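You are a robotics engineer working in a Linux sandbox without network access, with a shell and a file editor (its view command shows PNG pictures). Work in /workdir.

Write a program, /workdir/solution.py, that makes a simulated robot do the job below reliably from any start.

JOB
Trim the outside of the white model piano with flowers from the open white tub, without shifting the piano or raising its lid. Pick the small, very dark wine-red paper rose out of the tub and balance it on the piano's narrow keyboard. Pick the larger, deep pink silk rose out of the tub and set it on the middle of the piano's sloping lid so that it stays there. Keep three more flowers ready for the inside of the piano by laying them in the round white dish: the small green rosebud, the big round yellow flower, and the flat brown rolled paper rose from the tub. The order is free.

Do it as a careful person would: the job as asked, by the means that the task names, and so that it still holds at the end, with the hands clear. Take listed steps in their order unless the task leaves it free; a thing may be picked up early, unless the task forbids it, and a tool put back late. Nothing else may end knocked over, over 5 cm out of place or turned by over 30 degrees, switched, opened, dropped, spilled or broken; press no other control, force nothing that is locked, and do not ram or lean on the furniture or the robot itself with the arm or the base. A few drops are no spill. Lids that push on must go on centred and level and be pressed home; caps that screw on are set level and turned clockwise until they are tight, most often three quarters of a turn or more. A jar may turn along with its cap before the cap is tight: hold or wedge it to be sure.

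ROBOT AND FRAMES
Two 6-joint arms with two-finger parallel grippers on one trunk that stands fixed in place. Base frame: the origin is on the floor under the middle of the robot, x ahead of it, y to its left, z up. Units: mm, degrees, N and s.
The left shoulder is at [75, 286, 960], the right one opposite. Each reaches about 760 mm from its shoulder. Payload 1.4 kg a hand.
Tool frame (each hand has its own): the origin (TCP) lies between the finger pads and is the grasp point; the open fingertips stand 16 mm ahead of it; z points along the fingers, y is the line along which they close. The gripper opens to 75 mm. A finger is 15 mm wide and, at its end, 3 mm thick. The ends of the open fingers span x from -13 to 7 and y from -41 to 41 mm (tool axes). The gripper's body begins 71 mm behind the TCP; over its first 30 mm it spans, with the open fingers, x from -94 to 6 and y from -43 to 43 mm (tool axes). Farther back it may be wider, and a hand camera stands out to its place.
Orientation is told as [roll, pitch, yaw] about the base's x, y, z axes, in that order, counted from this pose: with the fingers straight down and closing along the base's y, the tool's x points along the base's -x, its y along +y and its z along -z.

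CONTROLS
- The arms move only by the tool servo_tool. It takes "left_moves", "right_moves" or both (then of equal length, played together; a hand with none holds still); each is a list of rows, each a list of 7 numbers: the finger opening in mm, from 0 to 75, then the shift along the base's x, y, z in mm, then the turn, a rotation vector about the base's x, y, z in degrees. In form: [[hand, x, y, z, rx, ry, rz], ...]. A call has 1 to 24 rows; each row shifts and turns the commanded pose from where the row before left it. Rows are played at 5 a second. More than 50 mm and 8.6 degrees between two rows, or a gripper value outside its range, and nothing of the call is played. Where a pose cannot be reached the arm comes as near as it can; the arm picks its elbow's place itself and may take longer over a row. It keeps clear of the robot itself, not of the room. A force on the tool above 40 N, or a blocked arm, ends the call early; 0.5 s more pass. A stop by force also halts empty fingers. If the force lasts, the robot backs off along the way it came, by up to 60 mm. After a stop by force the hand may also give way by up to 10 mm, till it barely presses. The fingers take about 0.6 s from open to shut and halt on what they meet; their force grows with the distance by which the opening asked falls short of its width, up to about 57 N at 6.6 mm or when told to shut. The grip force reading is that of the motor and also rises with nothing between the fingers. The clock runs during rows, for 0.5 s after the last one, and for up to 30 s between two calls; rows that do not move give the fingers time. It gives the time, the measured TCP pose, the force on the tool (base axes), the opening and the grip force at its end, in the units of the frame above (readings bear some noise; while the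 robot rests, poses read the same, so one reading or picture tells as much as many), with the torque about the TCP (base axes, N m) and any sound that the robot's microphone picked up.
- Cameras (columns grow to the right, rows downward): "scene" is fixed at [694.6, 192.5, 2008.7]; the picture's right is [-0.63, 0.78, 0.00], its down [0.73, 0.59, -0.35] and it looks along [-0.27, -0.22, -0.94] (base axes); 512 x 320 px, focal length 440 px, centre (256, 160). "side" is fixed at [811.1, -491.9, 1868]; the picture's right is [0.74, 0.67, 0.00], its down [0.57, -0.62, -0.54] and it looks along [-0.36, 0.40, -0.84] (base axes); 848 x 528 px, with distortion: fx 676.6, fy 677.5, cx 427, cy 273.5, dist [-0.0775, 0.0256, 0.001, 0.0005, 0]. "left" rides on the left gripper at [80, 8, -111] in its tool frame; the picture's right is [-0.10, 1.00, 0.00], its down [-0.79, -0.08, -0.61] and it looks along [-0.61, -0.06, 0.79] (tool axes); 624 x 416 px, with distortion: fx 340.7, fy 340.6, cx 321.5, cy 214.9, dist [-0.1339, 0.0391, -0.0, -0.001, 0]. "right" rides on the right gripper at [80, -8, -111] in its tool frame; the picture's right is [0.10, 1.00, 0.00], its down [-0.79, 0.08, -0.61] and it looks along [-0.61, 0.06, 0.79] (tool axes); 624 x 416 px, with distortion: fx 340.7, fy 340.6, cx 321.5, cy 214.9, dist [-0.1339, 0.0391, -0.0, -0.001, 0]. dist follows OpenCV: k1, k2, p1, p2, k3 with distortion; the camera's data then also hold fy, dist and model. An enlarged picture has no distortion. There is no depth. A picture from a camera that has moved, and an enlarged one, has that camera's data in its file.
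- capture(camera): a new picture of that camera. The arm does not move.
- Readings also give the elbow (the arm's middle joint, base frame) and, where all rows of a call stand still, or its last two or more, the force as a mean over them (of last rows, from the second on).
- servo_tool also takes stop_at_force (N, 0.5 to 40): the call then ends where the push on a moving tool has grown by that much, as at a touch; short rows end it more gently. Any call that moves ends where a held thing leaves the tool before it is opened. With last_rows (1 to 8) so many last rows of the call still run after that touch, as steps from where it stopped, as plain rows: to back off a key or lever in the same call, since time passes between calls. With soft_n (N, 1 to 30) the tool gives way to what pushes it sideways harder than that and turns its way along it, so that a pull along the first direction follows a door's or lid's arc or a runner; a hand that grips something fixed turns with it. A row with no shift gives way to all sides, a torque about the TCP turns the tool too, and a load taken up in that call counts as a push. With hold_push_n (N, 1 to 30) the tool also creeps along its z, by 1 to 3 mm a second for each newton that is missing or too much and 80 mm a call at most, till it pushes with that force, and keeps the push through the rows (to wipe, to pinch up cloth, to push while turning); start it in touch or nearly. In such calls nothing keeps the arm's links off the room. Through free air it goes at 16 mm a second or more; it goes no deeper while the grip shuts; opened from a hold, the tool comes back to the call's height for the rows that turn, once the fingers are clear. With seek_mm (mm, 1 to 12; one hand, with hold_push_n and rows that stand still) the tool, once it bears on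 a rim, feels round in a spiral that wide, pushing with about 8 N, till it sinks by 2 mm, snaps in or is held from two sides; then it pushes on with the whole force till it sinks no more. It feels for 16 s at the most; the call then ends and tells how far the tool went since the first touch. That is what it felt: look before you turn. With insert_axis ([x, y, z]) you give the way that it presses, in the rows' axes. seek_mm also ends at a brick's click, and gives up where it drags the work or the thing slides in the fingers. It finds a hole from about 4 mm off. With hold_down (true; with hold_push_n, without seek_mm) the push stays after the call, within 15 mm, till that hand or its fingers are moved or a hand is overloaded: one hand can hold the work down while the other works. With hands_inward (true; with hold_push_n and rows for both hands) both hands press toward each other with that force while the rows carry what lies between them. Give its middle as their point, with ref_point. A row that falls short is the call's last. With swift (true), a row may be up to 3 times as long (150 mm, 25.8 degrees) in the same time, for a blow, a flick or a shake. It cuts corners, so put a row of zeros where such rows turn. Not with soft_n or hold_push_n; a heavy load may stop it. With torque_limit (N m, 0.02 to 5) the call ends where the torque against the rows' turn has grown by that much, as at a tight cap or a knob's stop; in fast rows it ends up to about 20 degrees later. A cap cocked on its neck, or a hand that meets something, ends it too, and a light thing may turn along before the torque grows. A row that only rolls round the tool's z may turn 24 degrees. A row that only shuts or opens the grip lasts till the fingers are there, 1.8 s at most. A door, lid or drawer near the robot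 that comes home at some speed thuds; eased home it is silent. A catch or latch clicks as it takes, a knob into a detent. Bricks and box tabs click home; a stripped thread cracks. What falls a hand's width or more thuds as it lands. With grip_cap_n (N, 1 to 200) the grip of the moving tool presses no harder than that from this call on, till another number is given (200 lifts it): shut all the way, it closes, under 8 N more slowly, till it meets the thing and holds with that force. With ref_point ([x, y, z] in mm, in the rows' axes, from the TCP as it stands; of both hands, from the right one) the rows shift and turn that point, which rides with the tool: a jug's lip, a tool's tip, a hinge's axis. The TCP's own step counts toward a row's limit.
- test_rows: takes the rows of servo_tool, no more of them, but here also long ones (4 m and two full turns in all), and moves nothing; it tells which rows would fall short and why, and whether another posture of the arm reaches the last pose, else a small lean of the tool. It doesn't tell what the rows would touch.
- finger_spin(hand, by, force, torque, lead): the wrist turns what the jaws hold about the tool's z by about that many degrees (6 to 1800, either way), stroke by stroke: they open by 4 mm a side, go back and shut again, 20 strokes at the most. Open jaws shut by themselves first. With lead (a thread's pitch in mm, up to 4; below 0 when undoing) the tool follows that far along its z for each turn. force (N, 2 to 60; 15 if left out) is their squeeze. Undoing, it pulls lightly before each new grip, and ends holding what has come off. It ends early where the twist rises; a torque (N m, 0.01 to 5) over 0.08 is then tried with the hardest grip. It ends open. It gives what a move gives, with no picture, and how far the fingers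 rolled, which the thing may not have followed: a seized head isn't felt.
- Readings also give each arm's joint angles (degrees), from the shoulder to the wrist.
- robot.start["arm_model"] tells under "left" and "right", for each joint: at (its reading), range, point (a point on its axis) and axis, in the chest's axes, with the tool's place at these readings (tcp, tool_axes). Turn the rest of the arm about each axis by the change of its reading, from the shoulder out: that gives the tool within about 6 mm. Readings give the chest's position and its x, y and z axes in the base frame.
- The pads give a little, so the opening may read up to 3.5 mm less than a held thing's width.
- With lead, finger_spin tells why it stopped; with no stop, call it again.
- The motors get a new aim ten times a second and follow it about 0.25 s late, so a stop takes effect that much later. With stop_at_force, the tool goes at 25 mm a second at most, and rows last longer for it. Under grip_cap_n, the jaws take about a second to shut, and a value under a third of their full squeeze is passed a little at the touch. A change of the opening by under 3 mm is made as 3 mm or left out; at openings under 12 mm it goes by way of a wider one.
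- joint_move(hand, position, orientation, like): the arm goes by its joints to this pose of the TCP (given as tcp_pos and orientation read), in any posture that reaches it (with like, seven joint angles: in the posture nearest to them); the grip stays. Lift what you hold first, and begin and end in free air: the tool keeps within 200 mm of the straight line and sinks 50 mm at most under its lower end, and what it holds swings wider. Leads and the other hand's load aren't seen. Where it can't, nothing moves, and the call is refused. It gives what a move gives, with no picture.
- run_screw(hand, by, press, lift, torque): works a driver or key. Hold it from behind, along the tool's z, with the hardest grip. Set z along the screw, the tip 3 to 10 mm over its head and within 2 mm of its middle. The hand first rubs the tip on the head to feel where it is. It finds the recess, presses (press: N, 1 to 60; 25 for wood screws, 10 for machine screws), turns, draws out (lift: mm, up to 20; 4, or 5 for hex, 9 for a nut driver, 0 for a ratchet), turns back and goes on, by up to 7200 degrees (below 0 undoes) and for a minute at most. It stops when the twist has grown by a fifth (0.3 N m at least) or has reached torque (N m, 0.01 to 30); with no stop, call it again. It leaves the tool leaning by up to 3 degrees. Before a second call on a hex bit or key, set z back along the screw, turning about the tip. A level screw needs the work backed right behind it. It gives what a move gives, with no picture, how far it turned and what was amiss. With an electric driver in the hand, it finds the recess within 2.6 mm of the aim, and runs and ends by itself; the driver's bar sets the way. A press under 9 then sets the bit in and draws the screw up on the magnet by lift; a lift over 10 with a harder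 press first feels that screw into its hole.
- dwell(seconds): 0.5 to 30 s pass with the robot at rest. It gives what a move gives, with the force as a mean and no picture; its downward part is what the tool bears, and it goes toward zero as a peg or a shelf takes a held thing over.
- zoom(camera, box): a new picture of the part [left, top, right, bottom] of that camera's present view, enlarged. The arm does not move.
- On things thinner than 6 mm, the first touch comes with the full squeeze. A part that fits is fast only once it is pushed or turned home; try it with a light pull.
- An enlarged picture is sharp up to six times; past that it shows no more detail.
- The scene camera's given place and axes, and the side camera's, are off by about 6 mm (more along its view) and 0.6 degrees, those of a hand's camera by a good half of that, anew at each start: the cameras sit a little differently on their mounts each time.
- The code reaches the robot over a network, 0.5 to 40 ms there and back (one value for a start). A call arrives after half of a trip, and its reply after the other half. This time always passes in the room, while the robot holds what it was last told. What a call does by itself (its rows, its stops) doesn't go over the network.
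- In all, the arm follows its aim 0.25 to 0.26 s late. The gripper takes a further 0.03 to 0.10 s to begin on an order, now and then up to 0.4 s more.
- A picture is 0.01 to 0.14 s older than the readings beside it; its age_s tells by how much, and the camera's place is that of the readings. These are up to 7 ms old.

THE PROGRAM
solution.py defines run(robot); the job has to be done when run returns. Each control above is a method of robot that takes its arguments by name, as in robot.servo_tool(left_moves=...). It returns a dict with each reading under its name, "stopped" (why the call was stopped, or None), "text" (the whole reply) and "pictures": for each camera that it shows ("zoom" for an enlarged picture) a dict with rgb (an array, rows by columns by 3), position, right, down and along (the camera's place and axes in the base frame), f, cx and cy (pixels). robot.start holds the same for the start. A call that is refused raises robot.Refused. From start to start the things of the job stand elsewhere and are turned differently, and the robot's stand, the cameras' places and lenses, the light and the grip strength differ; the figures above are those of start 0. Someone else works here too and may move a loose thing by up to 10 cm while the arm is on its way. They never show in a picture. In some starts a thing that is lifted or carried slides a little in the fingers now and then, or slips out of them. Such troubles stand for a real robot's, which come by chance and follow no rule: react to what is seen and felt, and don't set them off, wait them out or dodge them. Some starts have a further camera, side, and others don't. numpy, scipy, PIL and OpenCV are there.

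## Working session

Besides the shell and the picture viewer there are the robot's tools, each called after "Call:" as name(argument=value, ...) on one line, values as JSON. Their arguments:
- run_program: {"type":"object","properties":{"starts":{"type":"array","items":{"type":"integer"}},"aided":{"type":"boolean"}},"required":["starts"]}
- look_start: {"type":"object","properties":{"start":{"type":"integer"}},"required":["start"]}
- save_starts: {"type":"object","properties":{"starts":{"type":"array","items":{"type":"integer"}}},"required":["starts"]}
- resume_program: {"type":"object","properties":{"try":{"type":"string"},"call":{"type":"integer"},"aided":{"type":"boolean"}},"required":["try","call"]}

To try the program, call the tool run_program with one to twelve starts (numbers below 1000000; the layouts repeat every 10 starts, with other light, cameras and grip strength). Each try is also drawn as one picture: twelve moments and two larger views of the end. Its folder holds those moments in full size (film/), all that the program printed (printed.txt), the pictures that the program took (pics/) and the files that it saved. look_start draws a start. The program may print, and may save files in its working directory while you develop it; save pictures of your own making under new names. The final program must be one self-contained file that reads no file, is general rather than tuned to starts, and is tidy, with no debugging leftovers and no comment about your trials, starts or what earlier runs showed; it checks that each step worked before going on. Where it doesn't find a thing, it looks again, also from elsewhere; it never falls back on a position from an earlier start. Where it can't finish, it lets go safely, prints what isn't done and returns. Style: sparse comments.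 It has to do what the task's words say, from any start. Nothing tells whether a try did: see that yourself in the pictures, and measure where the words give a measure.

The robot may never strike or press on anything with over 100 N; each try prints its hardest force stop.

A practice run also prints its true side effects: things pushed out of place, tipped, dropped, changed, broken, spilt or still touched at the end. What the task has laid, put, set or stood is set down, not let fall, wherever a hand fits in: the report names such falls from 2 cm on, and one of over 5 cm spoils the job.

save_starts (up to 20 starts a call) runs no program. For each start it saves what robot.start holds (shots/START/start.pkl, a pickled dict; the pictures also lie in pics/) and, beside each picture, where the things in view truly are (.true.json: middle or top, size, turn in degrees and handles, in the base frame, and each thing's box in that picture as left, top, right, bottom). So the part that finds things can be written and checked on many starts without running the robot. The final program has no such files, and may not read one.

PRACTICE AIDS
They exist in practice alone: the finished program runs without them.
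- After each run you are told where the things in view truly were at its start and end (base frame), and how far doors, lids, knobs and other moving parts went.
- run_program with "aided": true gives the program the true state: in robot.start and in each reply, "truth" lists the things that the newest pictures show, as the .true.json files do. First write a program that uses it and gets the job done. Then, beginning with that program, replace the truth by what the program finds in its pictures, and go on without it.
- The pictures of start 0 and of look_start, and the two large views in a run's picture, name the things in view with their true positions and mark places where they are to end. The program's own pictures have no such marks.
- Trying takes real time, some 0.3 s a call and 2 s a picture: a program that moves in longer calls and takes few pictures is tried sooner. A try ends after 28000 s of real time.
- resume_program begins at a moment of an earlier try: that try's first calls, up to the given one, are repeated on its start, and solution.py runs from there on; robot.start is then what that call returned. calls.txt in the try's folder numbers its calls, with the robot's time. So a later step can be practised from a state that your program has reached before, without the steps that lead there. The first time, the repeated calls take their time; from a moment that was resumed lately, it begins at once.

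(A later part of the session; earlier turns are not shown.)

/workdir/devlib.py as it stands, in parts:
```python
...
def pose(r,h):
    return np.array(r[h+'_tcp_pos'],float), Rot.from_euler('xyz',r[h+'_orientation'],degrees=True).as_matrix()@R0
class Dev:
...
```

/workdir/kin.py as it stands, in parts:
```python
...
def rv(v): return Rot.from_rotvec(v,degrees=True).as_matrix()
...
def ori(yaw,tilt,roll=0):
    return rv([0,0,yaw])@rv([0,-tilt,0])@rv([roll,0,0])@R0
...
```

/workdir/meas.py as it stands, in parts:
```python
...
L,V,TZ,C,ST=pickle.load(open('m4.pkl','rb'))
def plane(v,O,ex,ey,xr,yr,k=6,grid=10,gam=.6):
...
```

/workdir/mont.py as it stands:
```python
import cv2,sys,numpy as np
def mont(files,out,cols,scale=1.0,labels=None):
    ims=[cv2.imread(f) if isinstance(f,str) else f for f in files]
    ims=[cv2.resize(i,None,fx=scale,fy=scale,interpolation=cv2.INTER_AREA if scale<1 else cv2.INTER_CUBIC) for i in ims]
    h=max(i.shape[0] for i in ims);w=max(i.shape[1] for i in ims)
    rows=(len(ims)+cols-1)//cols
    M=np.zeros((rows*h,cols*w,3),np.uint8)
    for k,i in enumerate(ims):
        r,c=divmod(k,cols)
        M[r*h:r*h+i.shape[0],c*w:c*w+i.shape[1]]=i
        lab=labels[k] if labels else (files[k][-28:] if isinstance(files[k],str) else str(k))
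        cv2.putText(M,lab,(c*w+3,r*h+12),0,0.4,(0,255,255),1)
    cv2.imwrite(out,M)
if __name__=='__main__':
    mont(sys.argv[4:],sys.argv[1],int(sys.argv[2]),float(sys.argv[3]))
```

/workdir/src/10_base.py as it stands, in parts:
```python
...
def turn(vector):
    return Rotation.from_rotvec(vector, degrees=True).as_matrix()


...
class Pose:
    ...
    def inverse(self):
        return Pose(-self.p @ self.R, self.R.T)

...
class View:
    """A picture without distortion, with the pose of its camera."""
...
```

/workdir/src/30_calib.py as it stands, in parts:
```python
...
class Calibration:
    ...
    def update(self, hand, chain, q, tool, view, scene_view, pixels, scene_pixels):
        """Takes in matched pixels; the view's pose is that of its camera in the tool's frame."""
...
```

View /workdir/v/a.png

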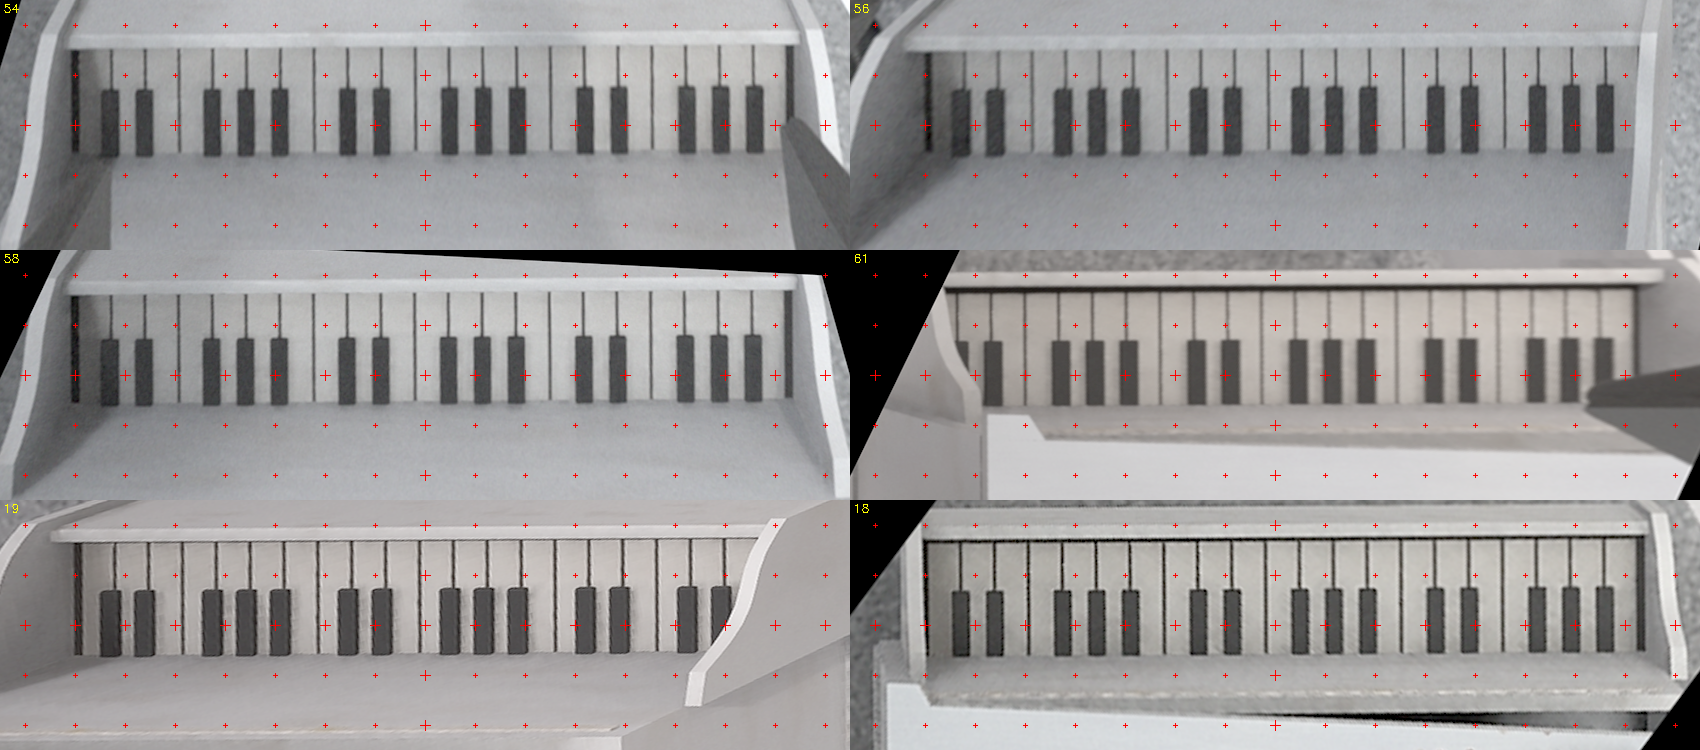

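```bash
cd /workdir; cat >> meas.py <<'E'
PR=turn([0,0,-60.25]);PO=np.array([481.,49,TZ])+turn([0,0,-60])@[1.35,5.3,0]
PI=Pose(PO,PR)
E
python3 - <<'E'
from meas import *
from mont import mont
ex,ey,ez=PR.T
ims=[plane(V[i],PO,ex,ez,(-85,85),(35,140),4.5)[::-1].copy() for i in (54,58,19,65)]
ims+=[plane(V[19],PO+ex*75.5,ey,ez,(-40,130),(35,140),4.5)[::-1].copy(),plane(V[65],PO-ex*75.5,ey,ez,(-40,130),(35,140),4.5)[::-1].copy()]
mont(ims,'v/a.png',2,1,list(map(str,(54,58,19,65,19,65))))
s=np.tan(np.radians(11.9));O=PO+ez*(113+21.7*s)
mont([plane(V[i],O,ex+ez*s,ey,(-100,90),(-20,220),3,gam=1) for i in (20,21,63)],'v/b.png',3,1)
E
```

```text
(no output)
```

View /workdir/v/a.png

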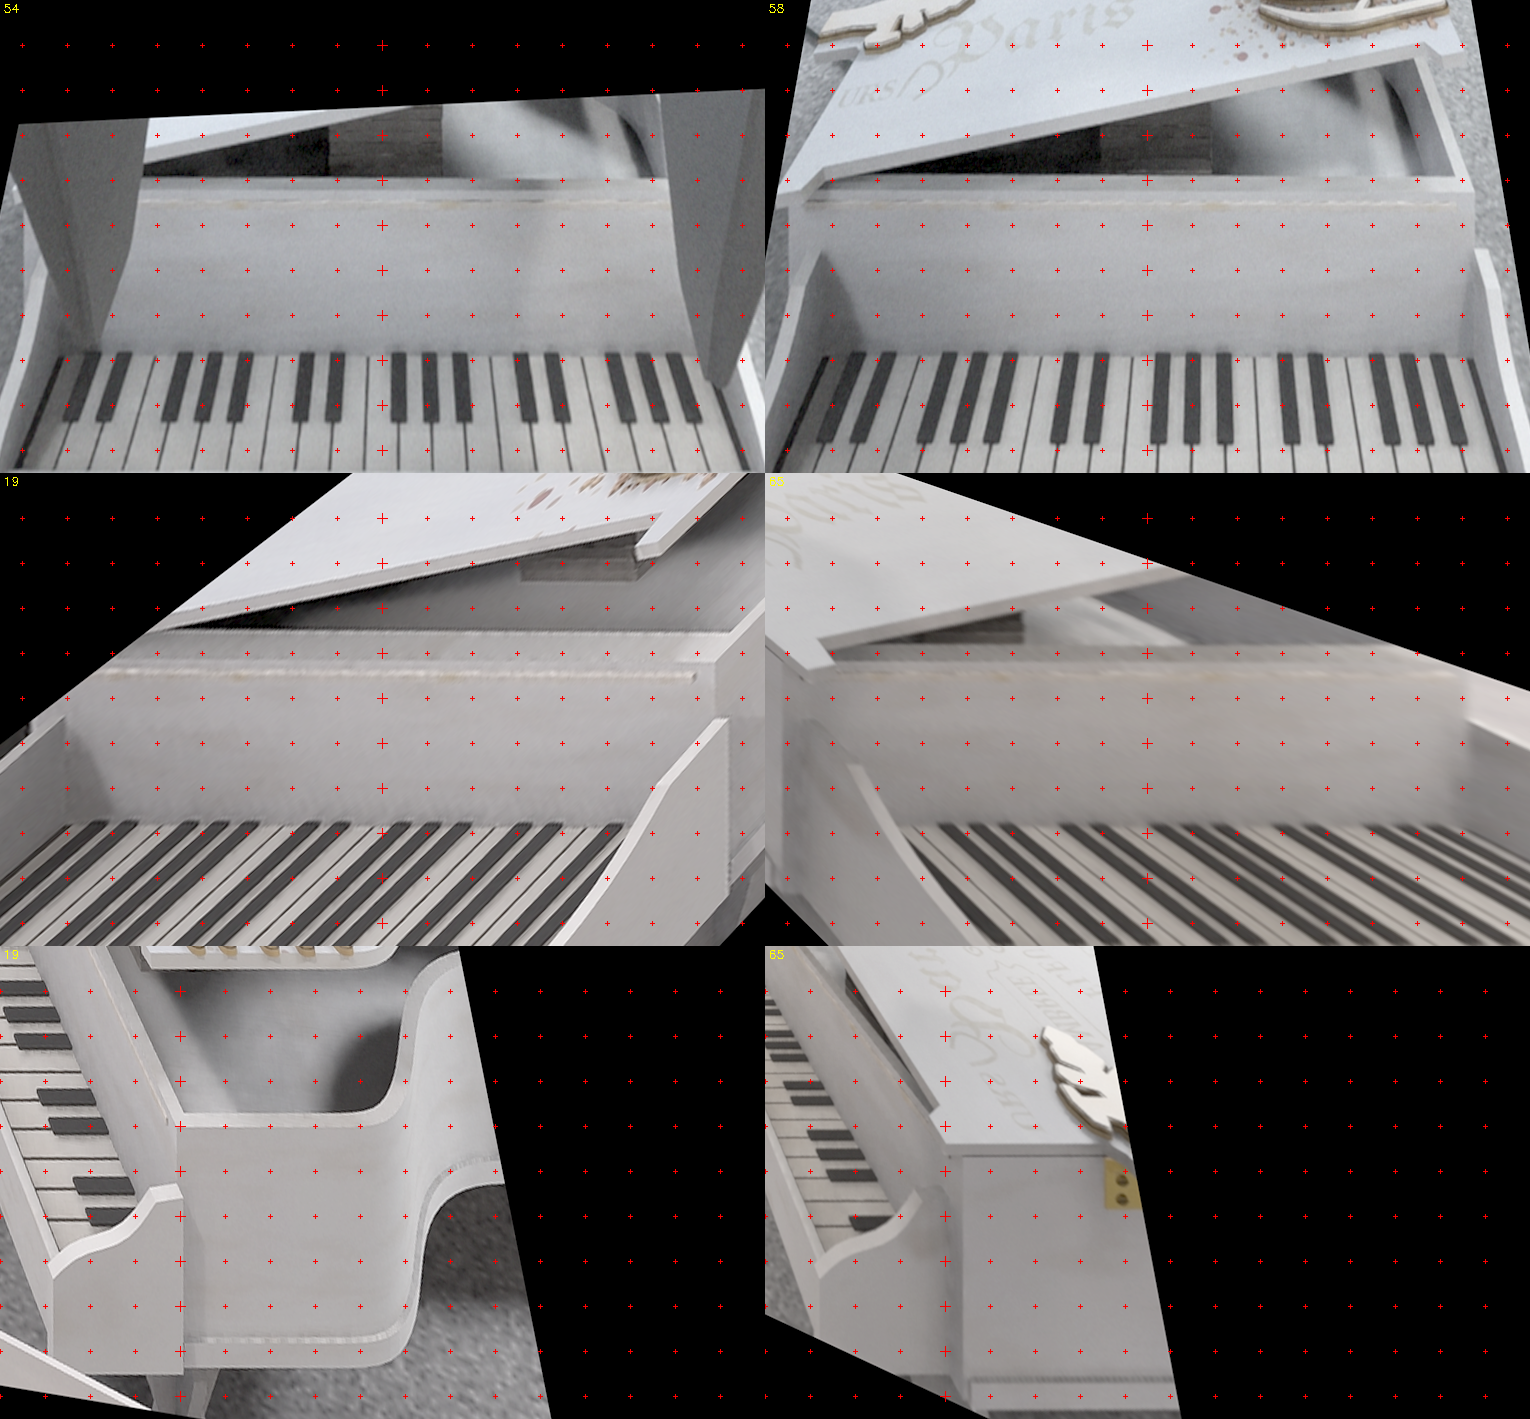

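View /workdir/v/b.png

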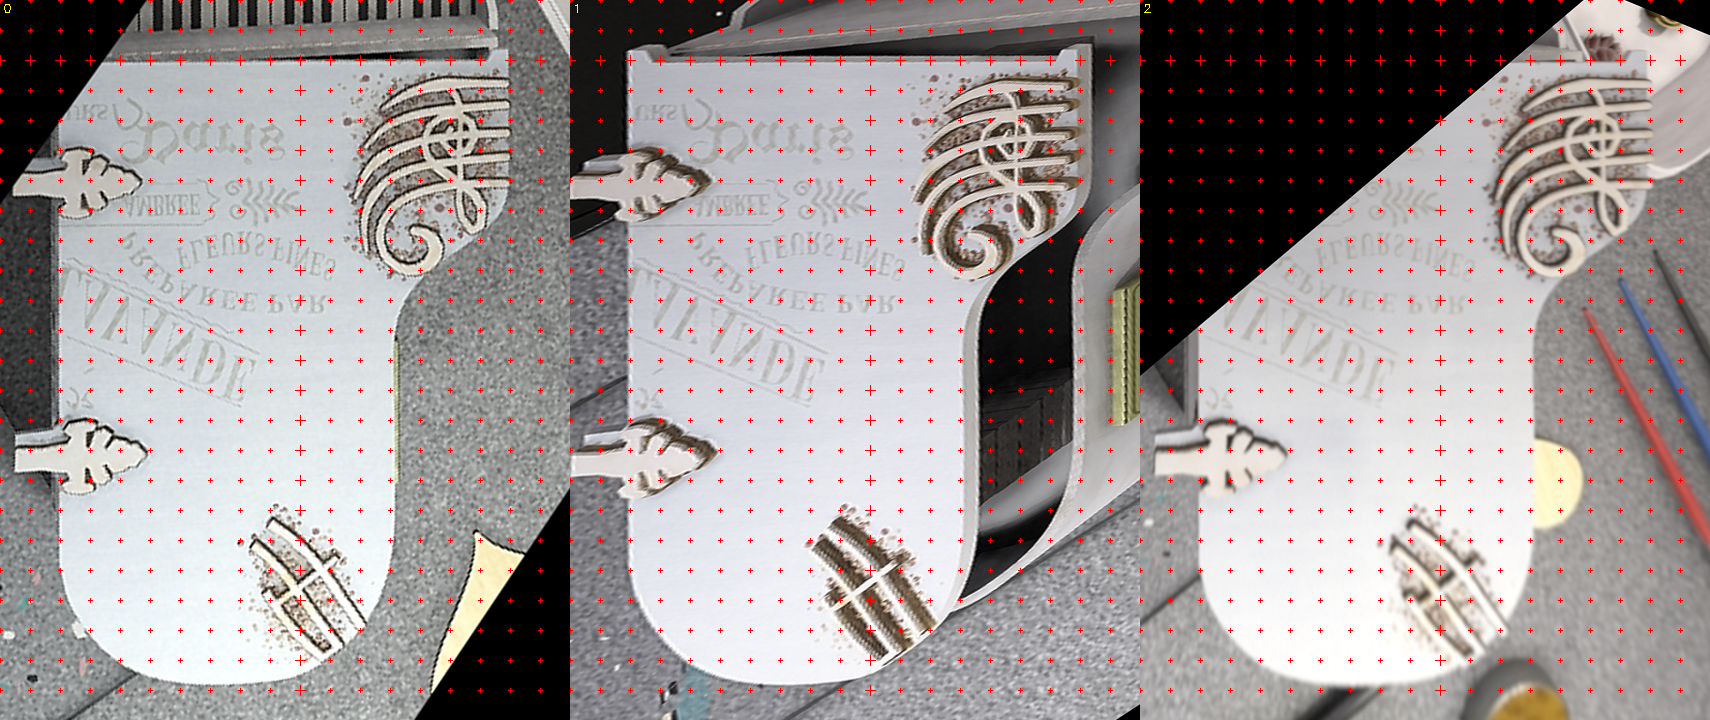

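```bash
cd /workdir; python3 - <<'E'
from meas import *
from mont import mont
def toolpose(i):
    e=L[i];tool=Pose(*rpose(e['r'],'right'));v=View.of(e['pic'])
    return V[i].pose@(tool.inverse()@v.pose).inverse()
T={42:toolpose(41),43:toolpose(41),45:toolpose(44),46:toolpose(44),48:toolpose(47),49:toolpose(47)}
W={i:replace(V[i],pose=T[i].inverse()@V[i].pose) for i in T}
for i in W: print(i,W[i].pose.p)
ex,ey,ez=np.eye(3)
ims=[plane(W[42],-ey*16.5,ex,ez,(-110,120),(-150,30),4),plane(W[45],-ey*16.5,ex,ez,(-110,120),(-150,30),4),plane(W[43],-ey*16.5,ex,ez,(-50,30),(-40,25),11,grid=5),plane(W[46],-ey*16.5,ex,ez,(-50,30),(-40,25),11,grid=5)]
mont(ims,'v/a.png',2,1)
V.update(W)
pickle.dump(W,open('w.pkl','wb'))
for i in (30,32,34,36,38):
    e=L[i];tool=Pose(*rpose(e['r'],'right'));v=View.of(e['pic']);V[i]=replace(v,pose=tool.inverse()@v.pose);print(i,e['r']['right_opening'],V[i].pose.p)
mont([plane(V[i],ex*6,ey,ez,(-60,60),(-40,30),6,grid=5) for i in (30,32,34,38)],'v/b.png',2,1)
E
```

```text
42 [   2.61199295 -750.04246638  -25.02566777]
43 [   2.61199295 -750.04246638  -25.02566777]
45 [  35.20158179 -532.88537875 -534.65988032]
46 [  35.20158179 -532.88537875 -534.65988032]
48 [-431.75228337 -295.43959055 -542.49473573]
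49 [-431.75228337 -295.43959055 -542.49473573]
30 74.9 [  80.5930714   -10.11997007 -112.09796184]
32 50.2 [  80.1673974   -10.0661922  -111.94882835]
34 25.1 [  80.37127188  -10.16884542 -112.18873936]
36 9.9 [  80.48804587  -10.0278688  -112.08967981]
38 0.0 [  80.36704712  -10.16845912 -112.24829699]
```

View /workdir/v/a.png

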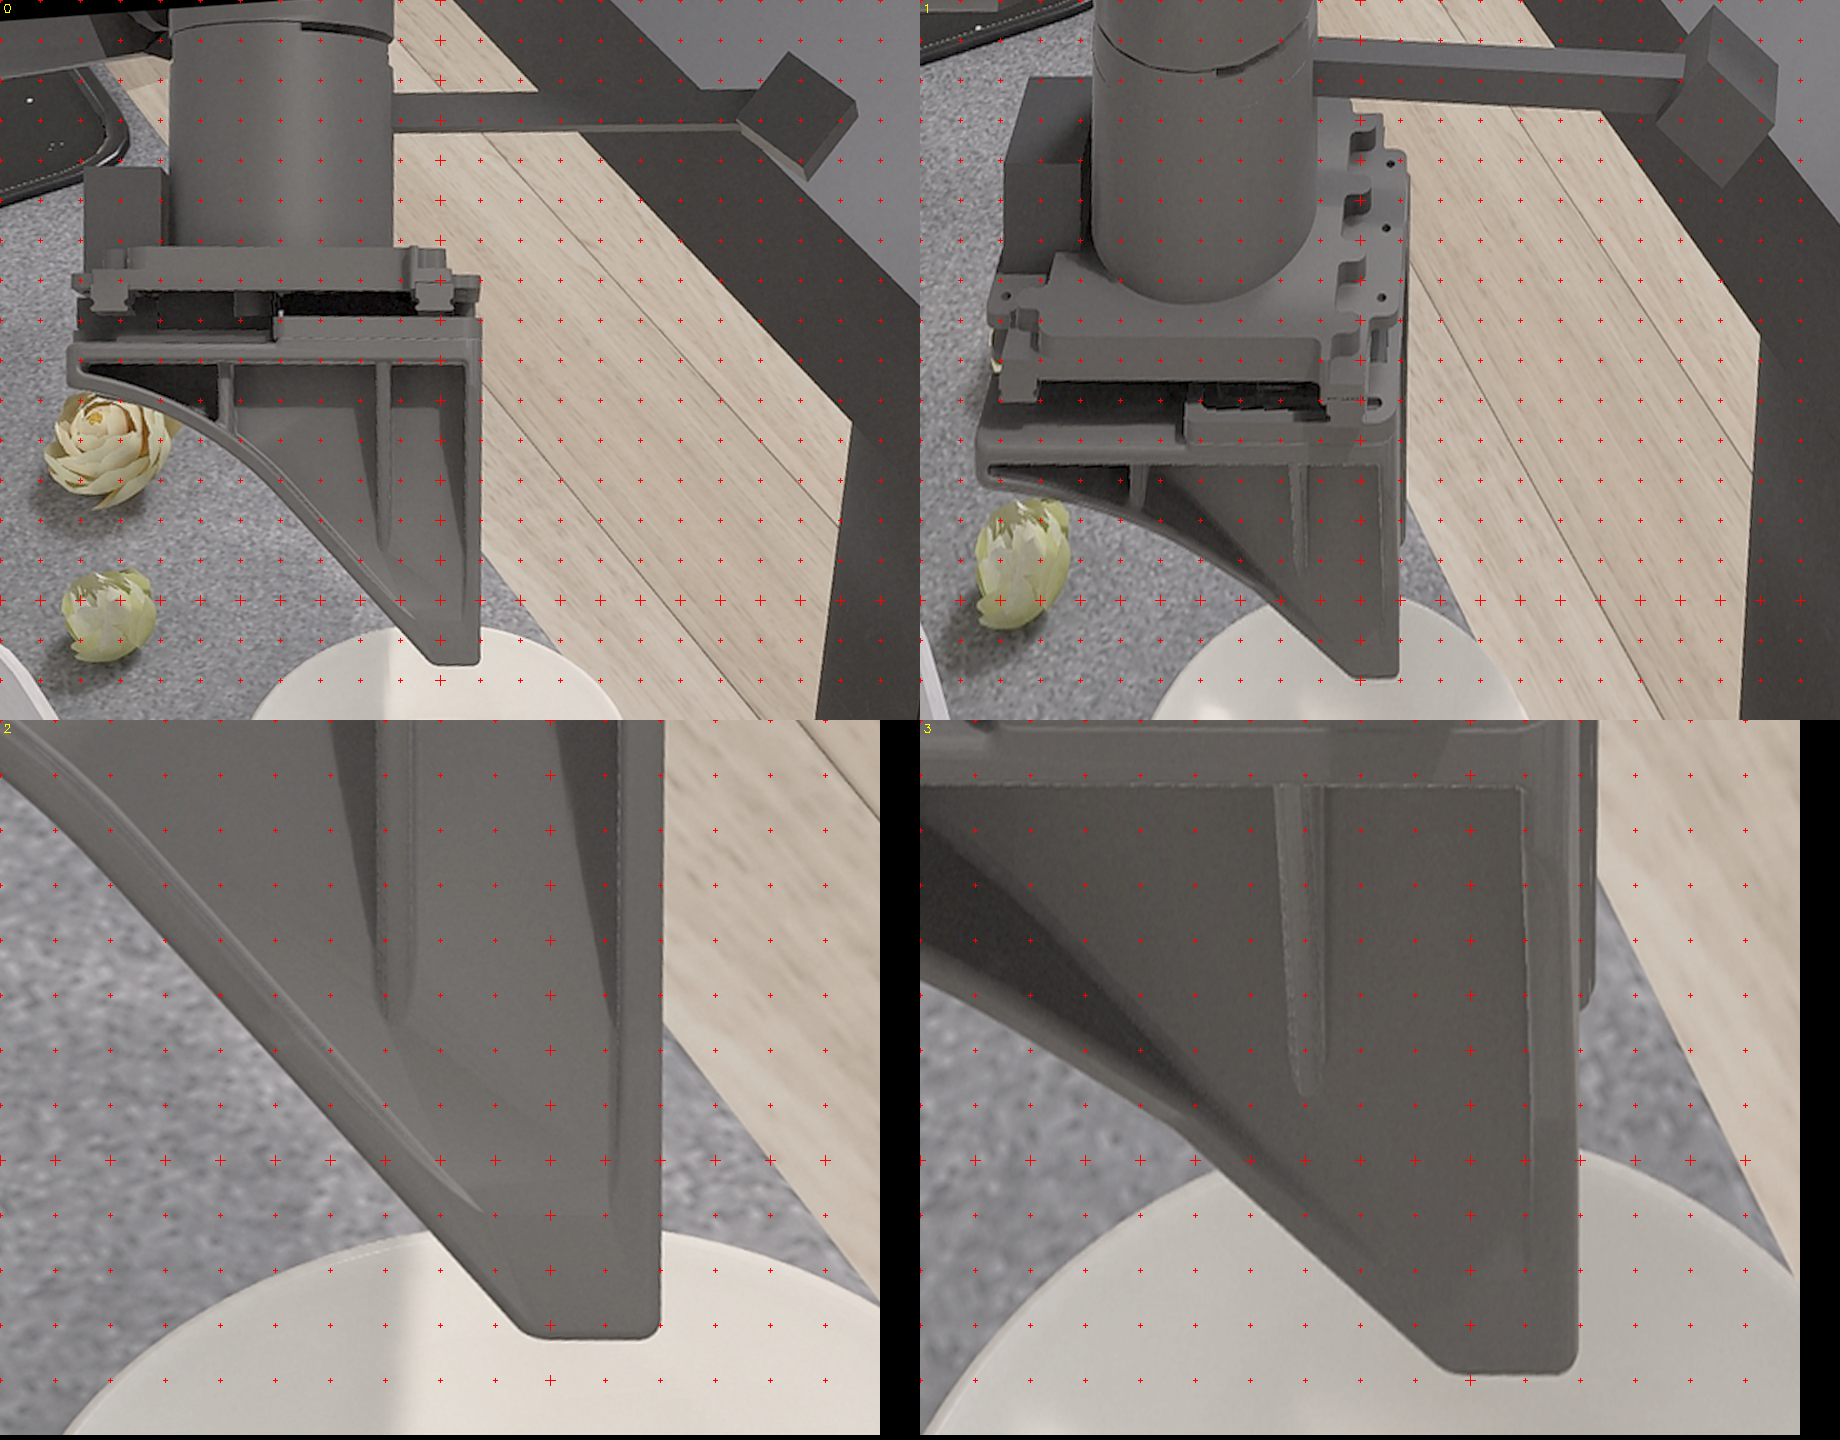

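View /workdir/v/b.png

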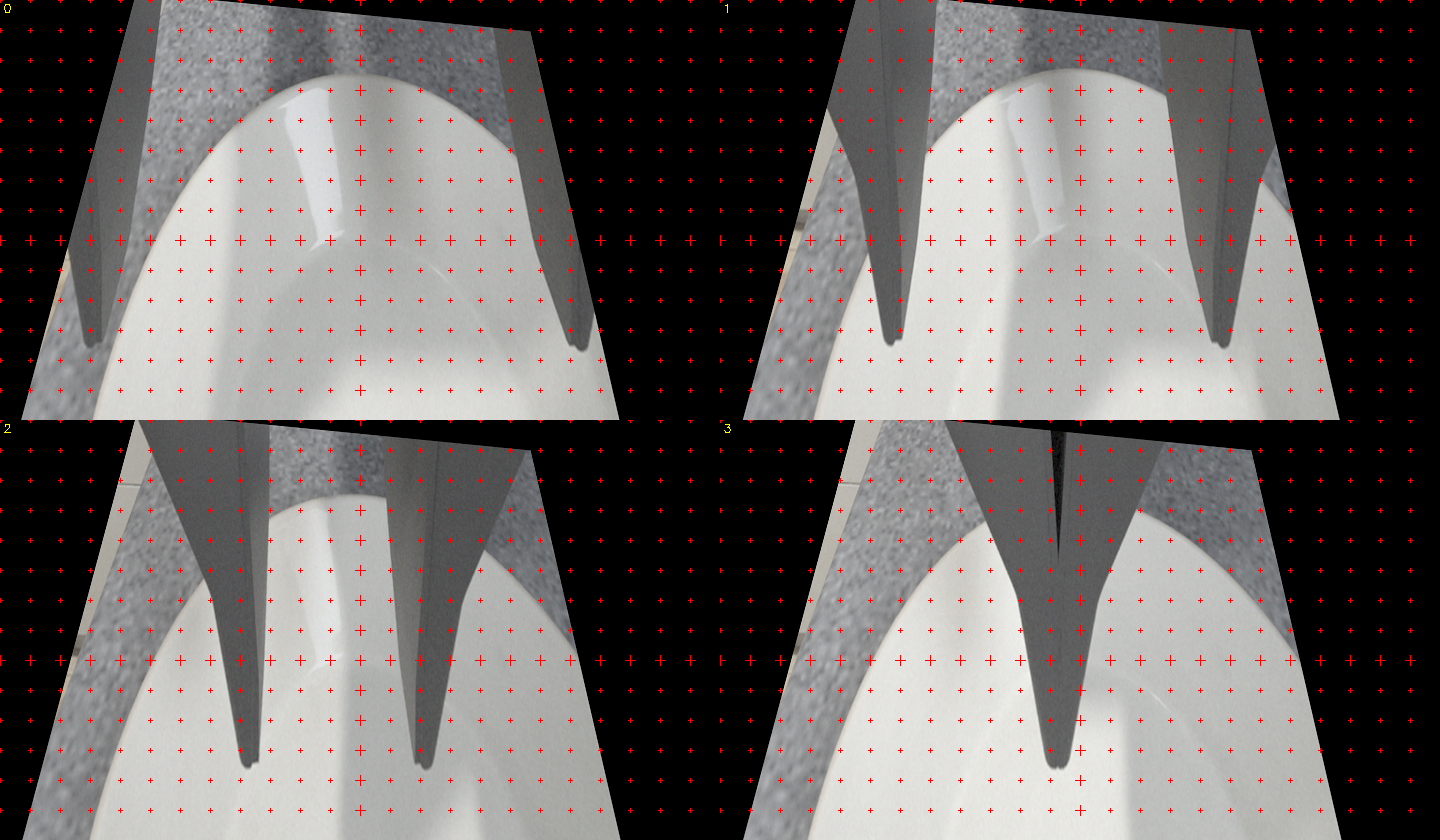

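```bash
cd /workdir; cat > solution.py <<'E'
import sys; sys.path.insert(0,'/workdir')
from devlib import *
def run(robot):
    D=Dev(robot); rng=np.random.default_rng(1); rec=[]
    D.go('left',[230,450,1000],ori(30,0))
    def go(p,R,**k):
        r=D.go('right',p,R,**k); rec.append((np.array(p,float),R,pose(r,'right'),r['right_joint angles'],r['right_ft_force']))
    for P,R in (([450,10,930],ori(30,35)),([570,-90,880],ori(0,33)),([340,-60,860],ori(10,15))):
        P=np.array(P,float);go(P,R)
        for k in range(14): P=P+[0,0,-2]; go(P,R,still=0)
        for k in range(14): P=P+[0,0,2]; go(P,R,still=0)
        for k in range(8): P=P+[1.5,0,0]; go(P,R,still=0)
        for k in range(8): P=P+[-1.5,0,0]; go(P,R,still=0)
        for k in range(25): go(P+rng.uniform(-14,14,3),rv(rng.normal(0,.7,3))@R,still=0,step=6)
        r=robot.dwell(seconds=3);print('dwell',r['right_tcp_pos'],rec[-1][2][0])
    pickle.dump((robot.start,rec),open('rec.pkl','wb'))
E
```

```text
(no output)
```

Call:
run_program(starts=[3])

```text
start 3: the program ran to its end; ended at 216 s after 214 calls; force stops 0; side effects: none; picture: runs/005_start3/film.png
truly, at the start (base frame, mm): wine-red paper rose middle [584.0, -74.0, 775.0], turned -90.0 degrees; piano keyboard top [483.0, 47.0, 821.0], turned -60.0 degrees; pink silk rose middle [510.0, -100.0, 778.0], turned -90.0 degrees; piano lid top top [592.0, 135.0, 873.0], turned -60.0 degrees; green rosebud middle [382.0, 13.0, 773.0], turned 127.0 degrees; trinket dish middle [359.0, -128.0, 772.0], turned 2.0 degrees; yellow ranunculus middle [354.0, 131.0, 775.0], turned 149.0 degrees; rolled paper rose middle [584.0, -127.0, 771.0], turned -90.0 degrees; tall support block middle [520.0, 68.0, 853.0], turned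 -60.0 degrees; black tub lid middle [380.0, 260.0, 762.0], turned -90.0 degrees; piano lid middle [564.0, 113.0, 873.0], turned to 11.9 degrees (shut 12.0, open 96.0); model piano middle [570.0, 100.0, 808.0], turned -60.0 degrees; flower tub middle [530.0, -100.0, 789.0], turned -90.0 degrees; tall support block middle [625.0, 129.0, 853.0], turned -60.0 degrees; glass mixing mat middle [613.0, 318.0, 762.0], turned -90.0 degrees
truly, at the end (base frame, mm): wine-red paper rose middle [584.0, -74.0, 775.0], turned -90.0 degrees; piano keyboard top [483.0, 47.0, 821.0], turned -60.0 degrees; pink silk rose middle [510.0, -100.0, 778.0], turned -90.0 degrees; piano lid top top [592.0, 135.0, 873.0], turned -60.0 degrees; green rosebud middle [382.0, 13.0, 773.0], turned 127.0 degrees; trinket dish middle [359.0, -128.0, 772.0], turned 2.0 degrees; yellow ranunculus middle [354.0, 131.0, 775.0], turned 149.0 degrees; rolled paper rose middle [584.0, -127.0, 771.0], turned -90.0 degrees; flower tub middle [530.0, -100.0, 789.0], turned -90.0 degrees; tall support block middle [520.0, 68.0, 853.0], turned -60.0 degrees; model piano middle [570.0, 100.0, 808.0], turned -60.0 degrees; piano lid middle [564.0, 113.0, 873.0], turned to 11.9 degrees (shut 12.0, open 96.0); wooden plaque middle [350.0, 600.0, 766.0], turned -90.0 degrees; black tub lid middle [380.0, 260.0, 762.0], turned -90.0 degrees; tall support block middle [625.0, 129.0, 853.0], turned -60.0 degrees; wooden craft stick middle [350.0, 700.0, 761.0], turned -90.0 degrees
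truly, parts that move: piano lid turns from 12 (shut) to 96 (open) degrees: 11.9 at the start, 11.9 to 11.9 on the way, 11.9 at the end
 3.4  1.8] [ 0.  -0.5 -0. ] F [1.3, 2.0, 1.8] op 75.1 0.2 None []
go right [342. -72. 847.] err [-2.7  3.1 -5.4] [-0.5  0.4 -0.1] F [3.5, 3.1, -0.6] op 75.1 0.0 None []
go right [326. -64. 848.] err [-2.3  0.2 -4.5] [-0.3  0.6 -0.1] F [0.6, -0.7, 0.9] op 75.1 0.2 None []
go right [328. -66. 862.] err [-3.4 -0.  -7.5] [-0.1  0.3 -0. ] F [1.9, 3.5, -1.5] op 75.1 0.1 None []
go right [349. -53. 850.] err [-4.4 -0.8 -1.2] [-0.5 -0.   0.1] F [-3.9, -3.1, -0.3] op 75.1 0.1 None []
go right [344. -68. 853.] err [-0.5  4.8 -5.1] [ 0.2 -0.   0.3] F [3.3, 2.2, -0.2] op 75.1 0.1 None []
go right [341. -68. 868.] err [-0.7  1.1 -8.1] [-0.5  0.3 -0.3] F [0.5, 1.0, -2.9] op 75.1 0.1 None []
go right [335. -69. 860.] err [-0.2  0.4 -3.1] [-0.1  0.8 -0.3] F [4.4, 1.5, 0.0] op 75.1 0.2 None []
go right [327. -51. 847.] err [-1.8  1.4  2.8] [ 0.1 -0.1 -0.1] F [-1.3, -0.6, 2.1] op 75.1 0.1 None []
go right [345. -70. 858.] err [-2.3  1.3 -1.7] [ 0.2 -0.5 -0.2] F [-2.6, -1.6, -0.2] op 75.1 0.2 None []
go right [345. -68. 856.] err [-2.2  1.2  0.2] [-0.1 -0.5 -0.3] F [-3.5, -2.3, 0.3] op 75.1 0.1 None []
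go right [353. -55. 869.] err [-1.9  1.5 -0.6] [ 0.7 -0.2  0. ] F [-2.7, -4.1, -0.1] op 75.1 0.0 None []
go right [353. -68. 859.] err [-0.7  2.7  1.6] [-0.2 -0.7 -0.1] F [-0.4, 0.0, 0.6] op 75.1 0.0 None []
go right [329. -61. 864.] err [-0.7  1.8 -5.3] [-0.2  0.6 -0.2] F [3.4, 2.4, -0.4] op 75.1 0.1 None []
go right [334. -51. 859.] err [-3.2 -0.5 -0.9] [-0.   0.3  0. ] F [-4.0, -3.9, 0.4] op 75.1 0.0 None []
go right [353. -56. 854.] err [-2.2  1.  -0.8] [ 0.3 -0.4 -0.2] F [-4.7, -2.2, -0.4] op 75.1 0.0 None []
go right [341. -63. 856.] err [-0.1  1.1 -5.7] [-0.3  0.6 -0.3] F [3.3, 3.1, -0.4] op 75.1 0.1 None []
go right [327. -71. 852.] err [-2.1  1.7 -2.8] [-0.2  0.6 -0.1] F [5.4, 5.1, -0.7] op 75.1 0.0 None []
go right [327. -55. 858.] err [-4.1 -3.6 -6.3] [-1.2  0.6 -0.3] F [-2.7, -2.7, -0.8] op 75.1 0.0 None []
go right [340. -67. 857.] err [-3.2  1.4  0.3] [ 0.1 -0.5 -0.4] F [-1.8, -0.2, -0.7] op 75.1 0.1 None []
go right [338. -61. 868.] err [-2.3 -1.2 -5. ] [-0.4  0.1 -0.6] F [-0.7, -1.4, -1.0] op 75.1 0.0 None []
go right [332. -71. 857.] err [-3.8  1.8 -3.7] [-0.4  0.8 -0. ] F [2.9, 3.4, -0.7] op 75.1 0.0 None []
go right [330. -54. 862.] err [-2.8  2.4 -0.1] [ 0.4 -0.2  0. ] F [-1.6, -4.4, 0.9] op 75.1 0.1 None []
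go right [332. -69. 872.] err [-0.5  3.8 -3.8] [-0.2 -0.5 -0.1] F [2.0, 2.5, -0.9] op 75.1 0.0 None []
dwell [331.7, -65.7, 867.7] [331.7 -65.5 867.8]
```

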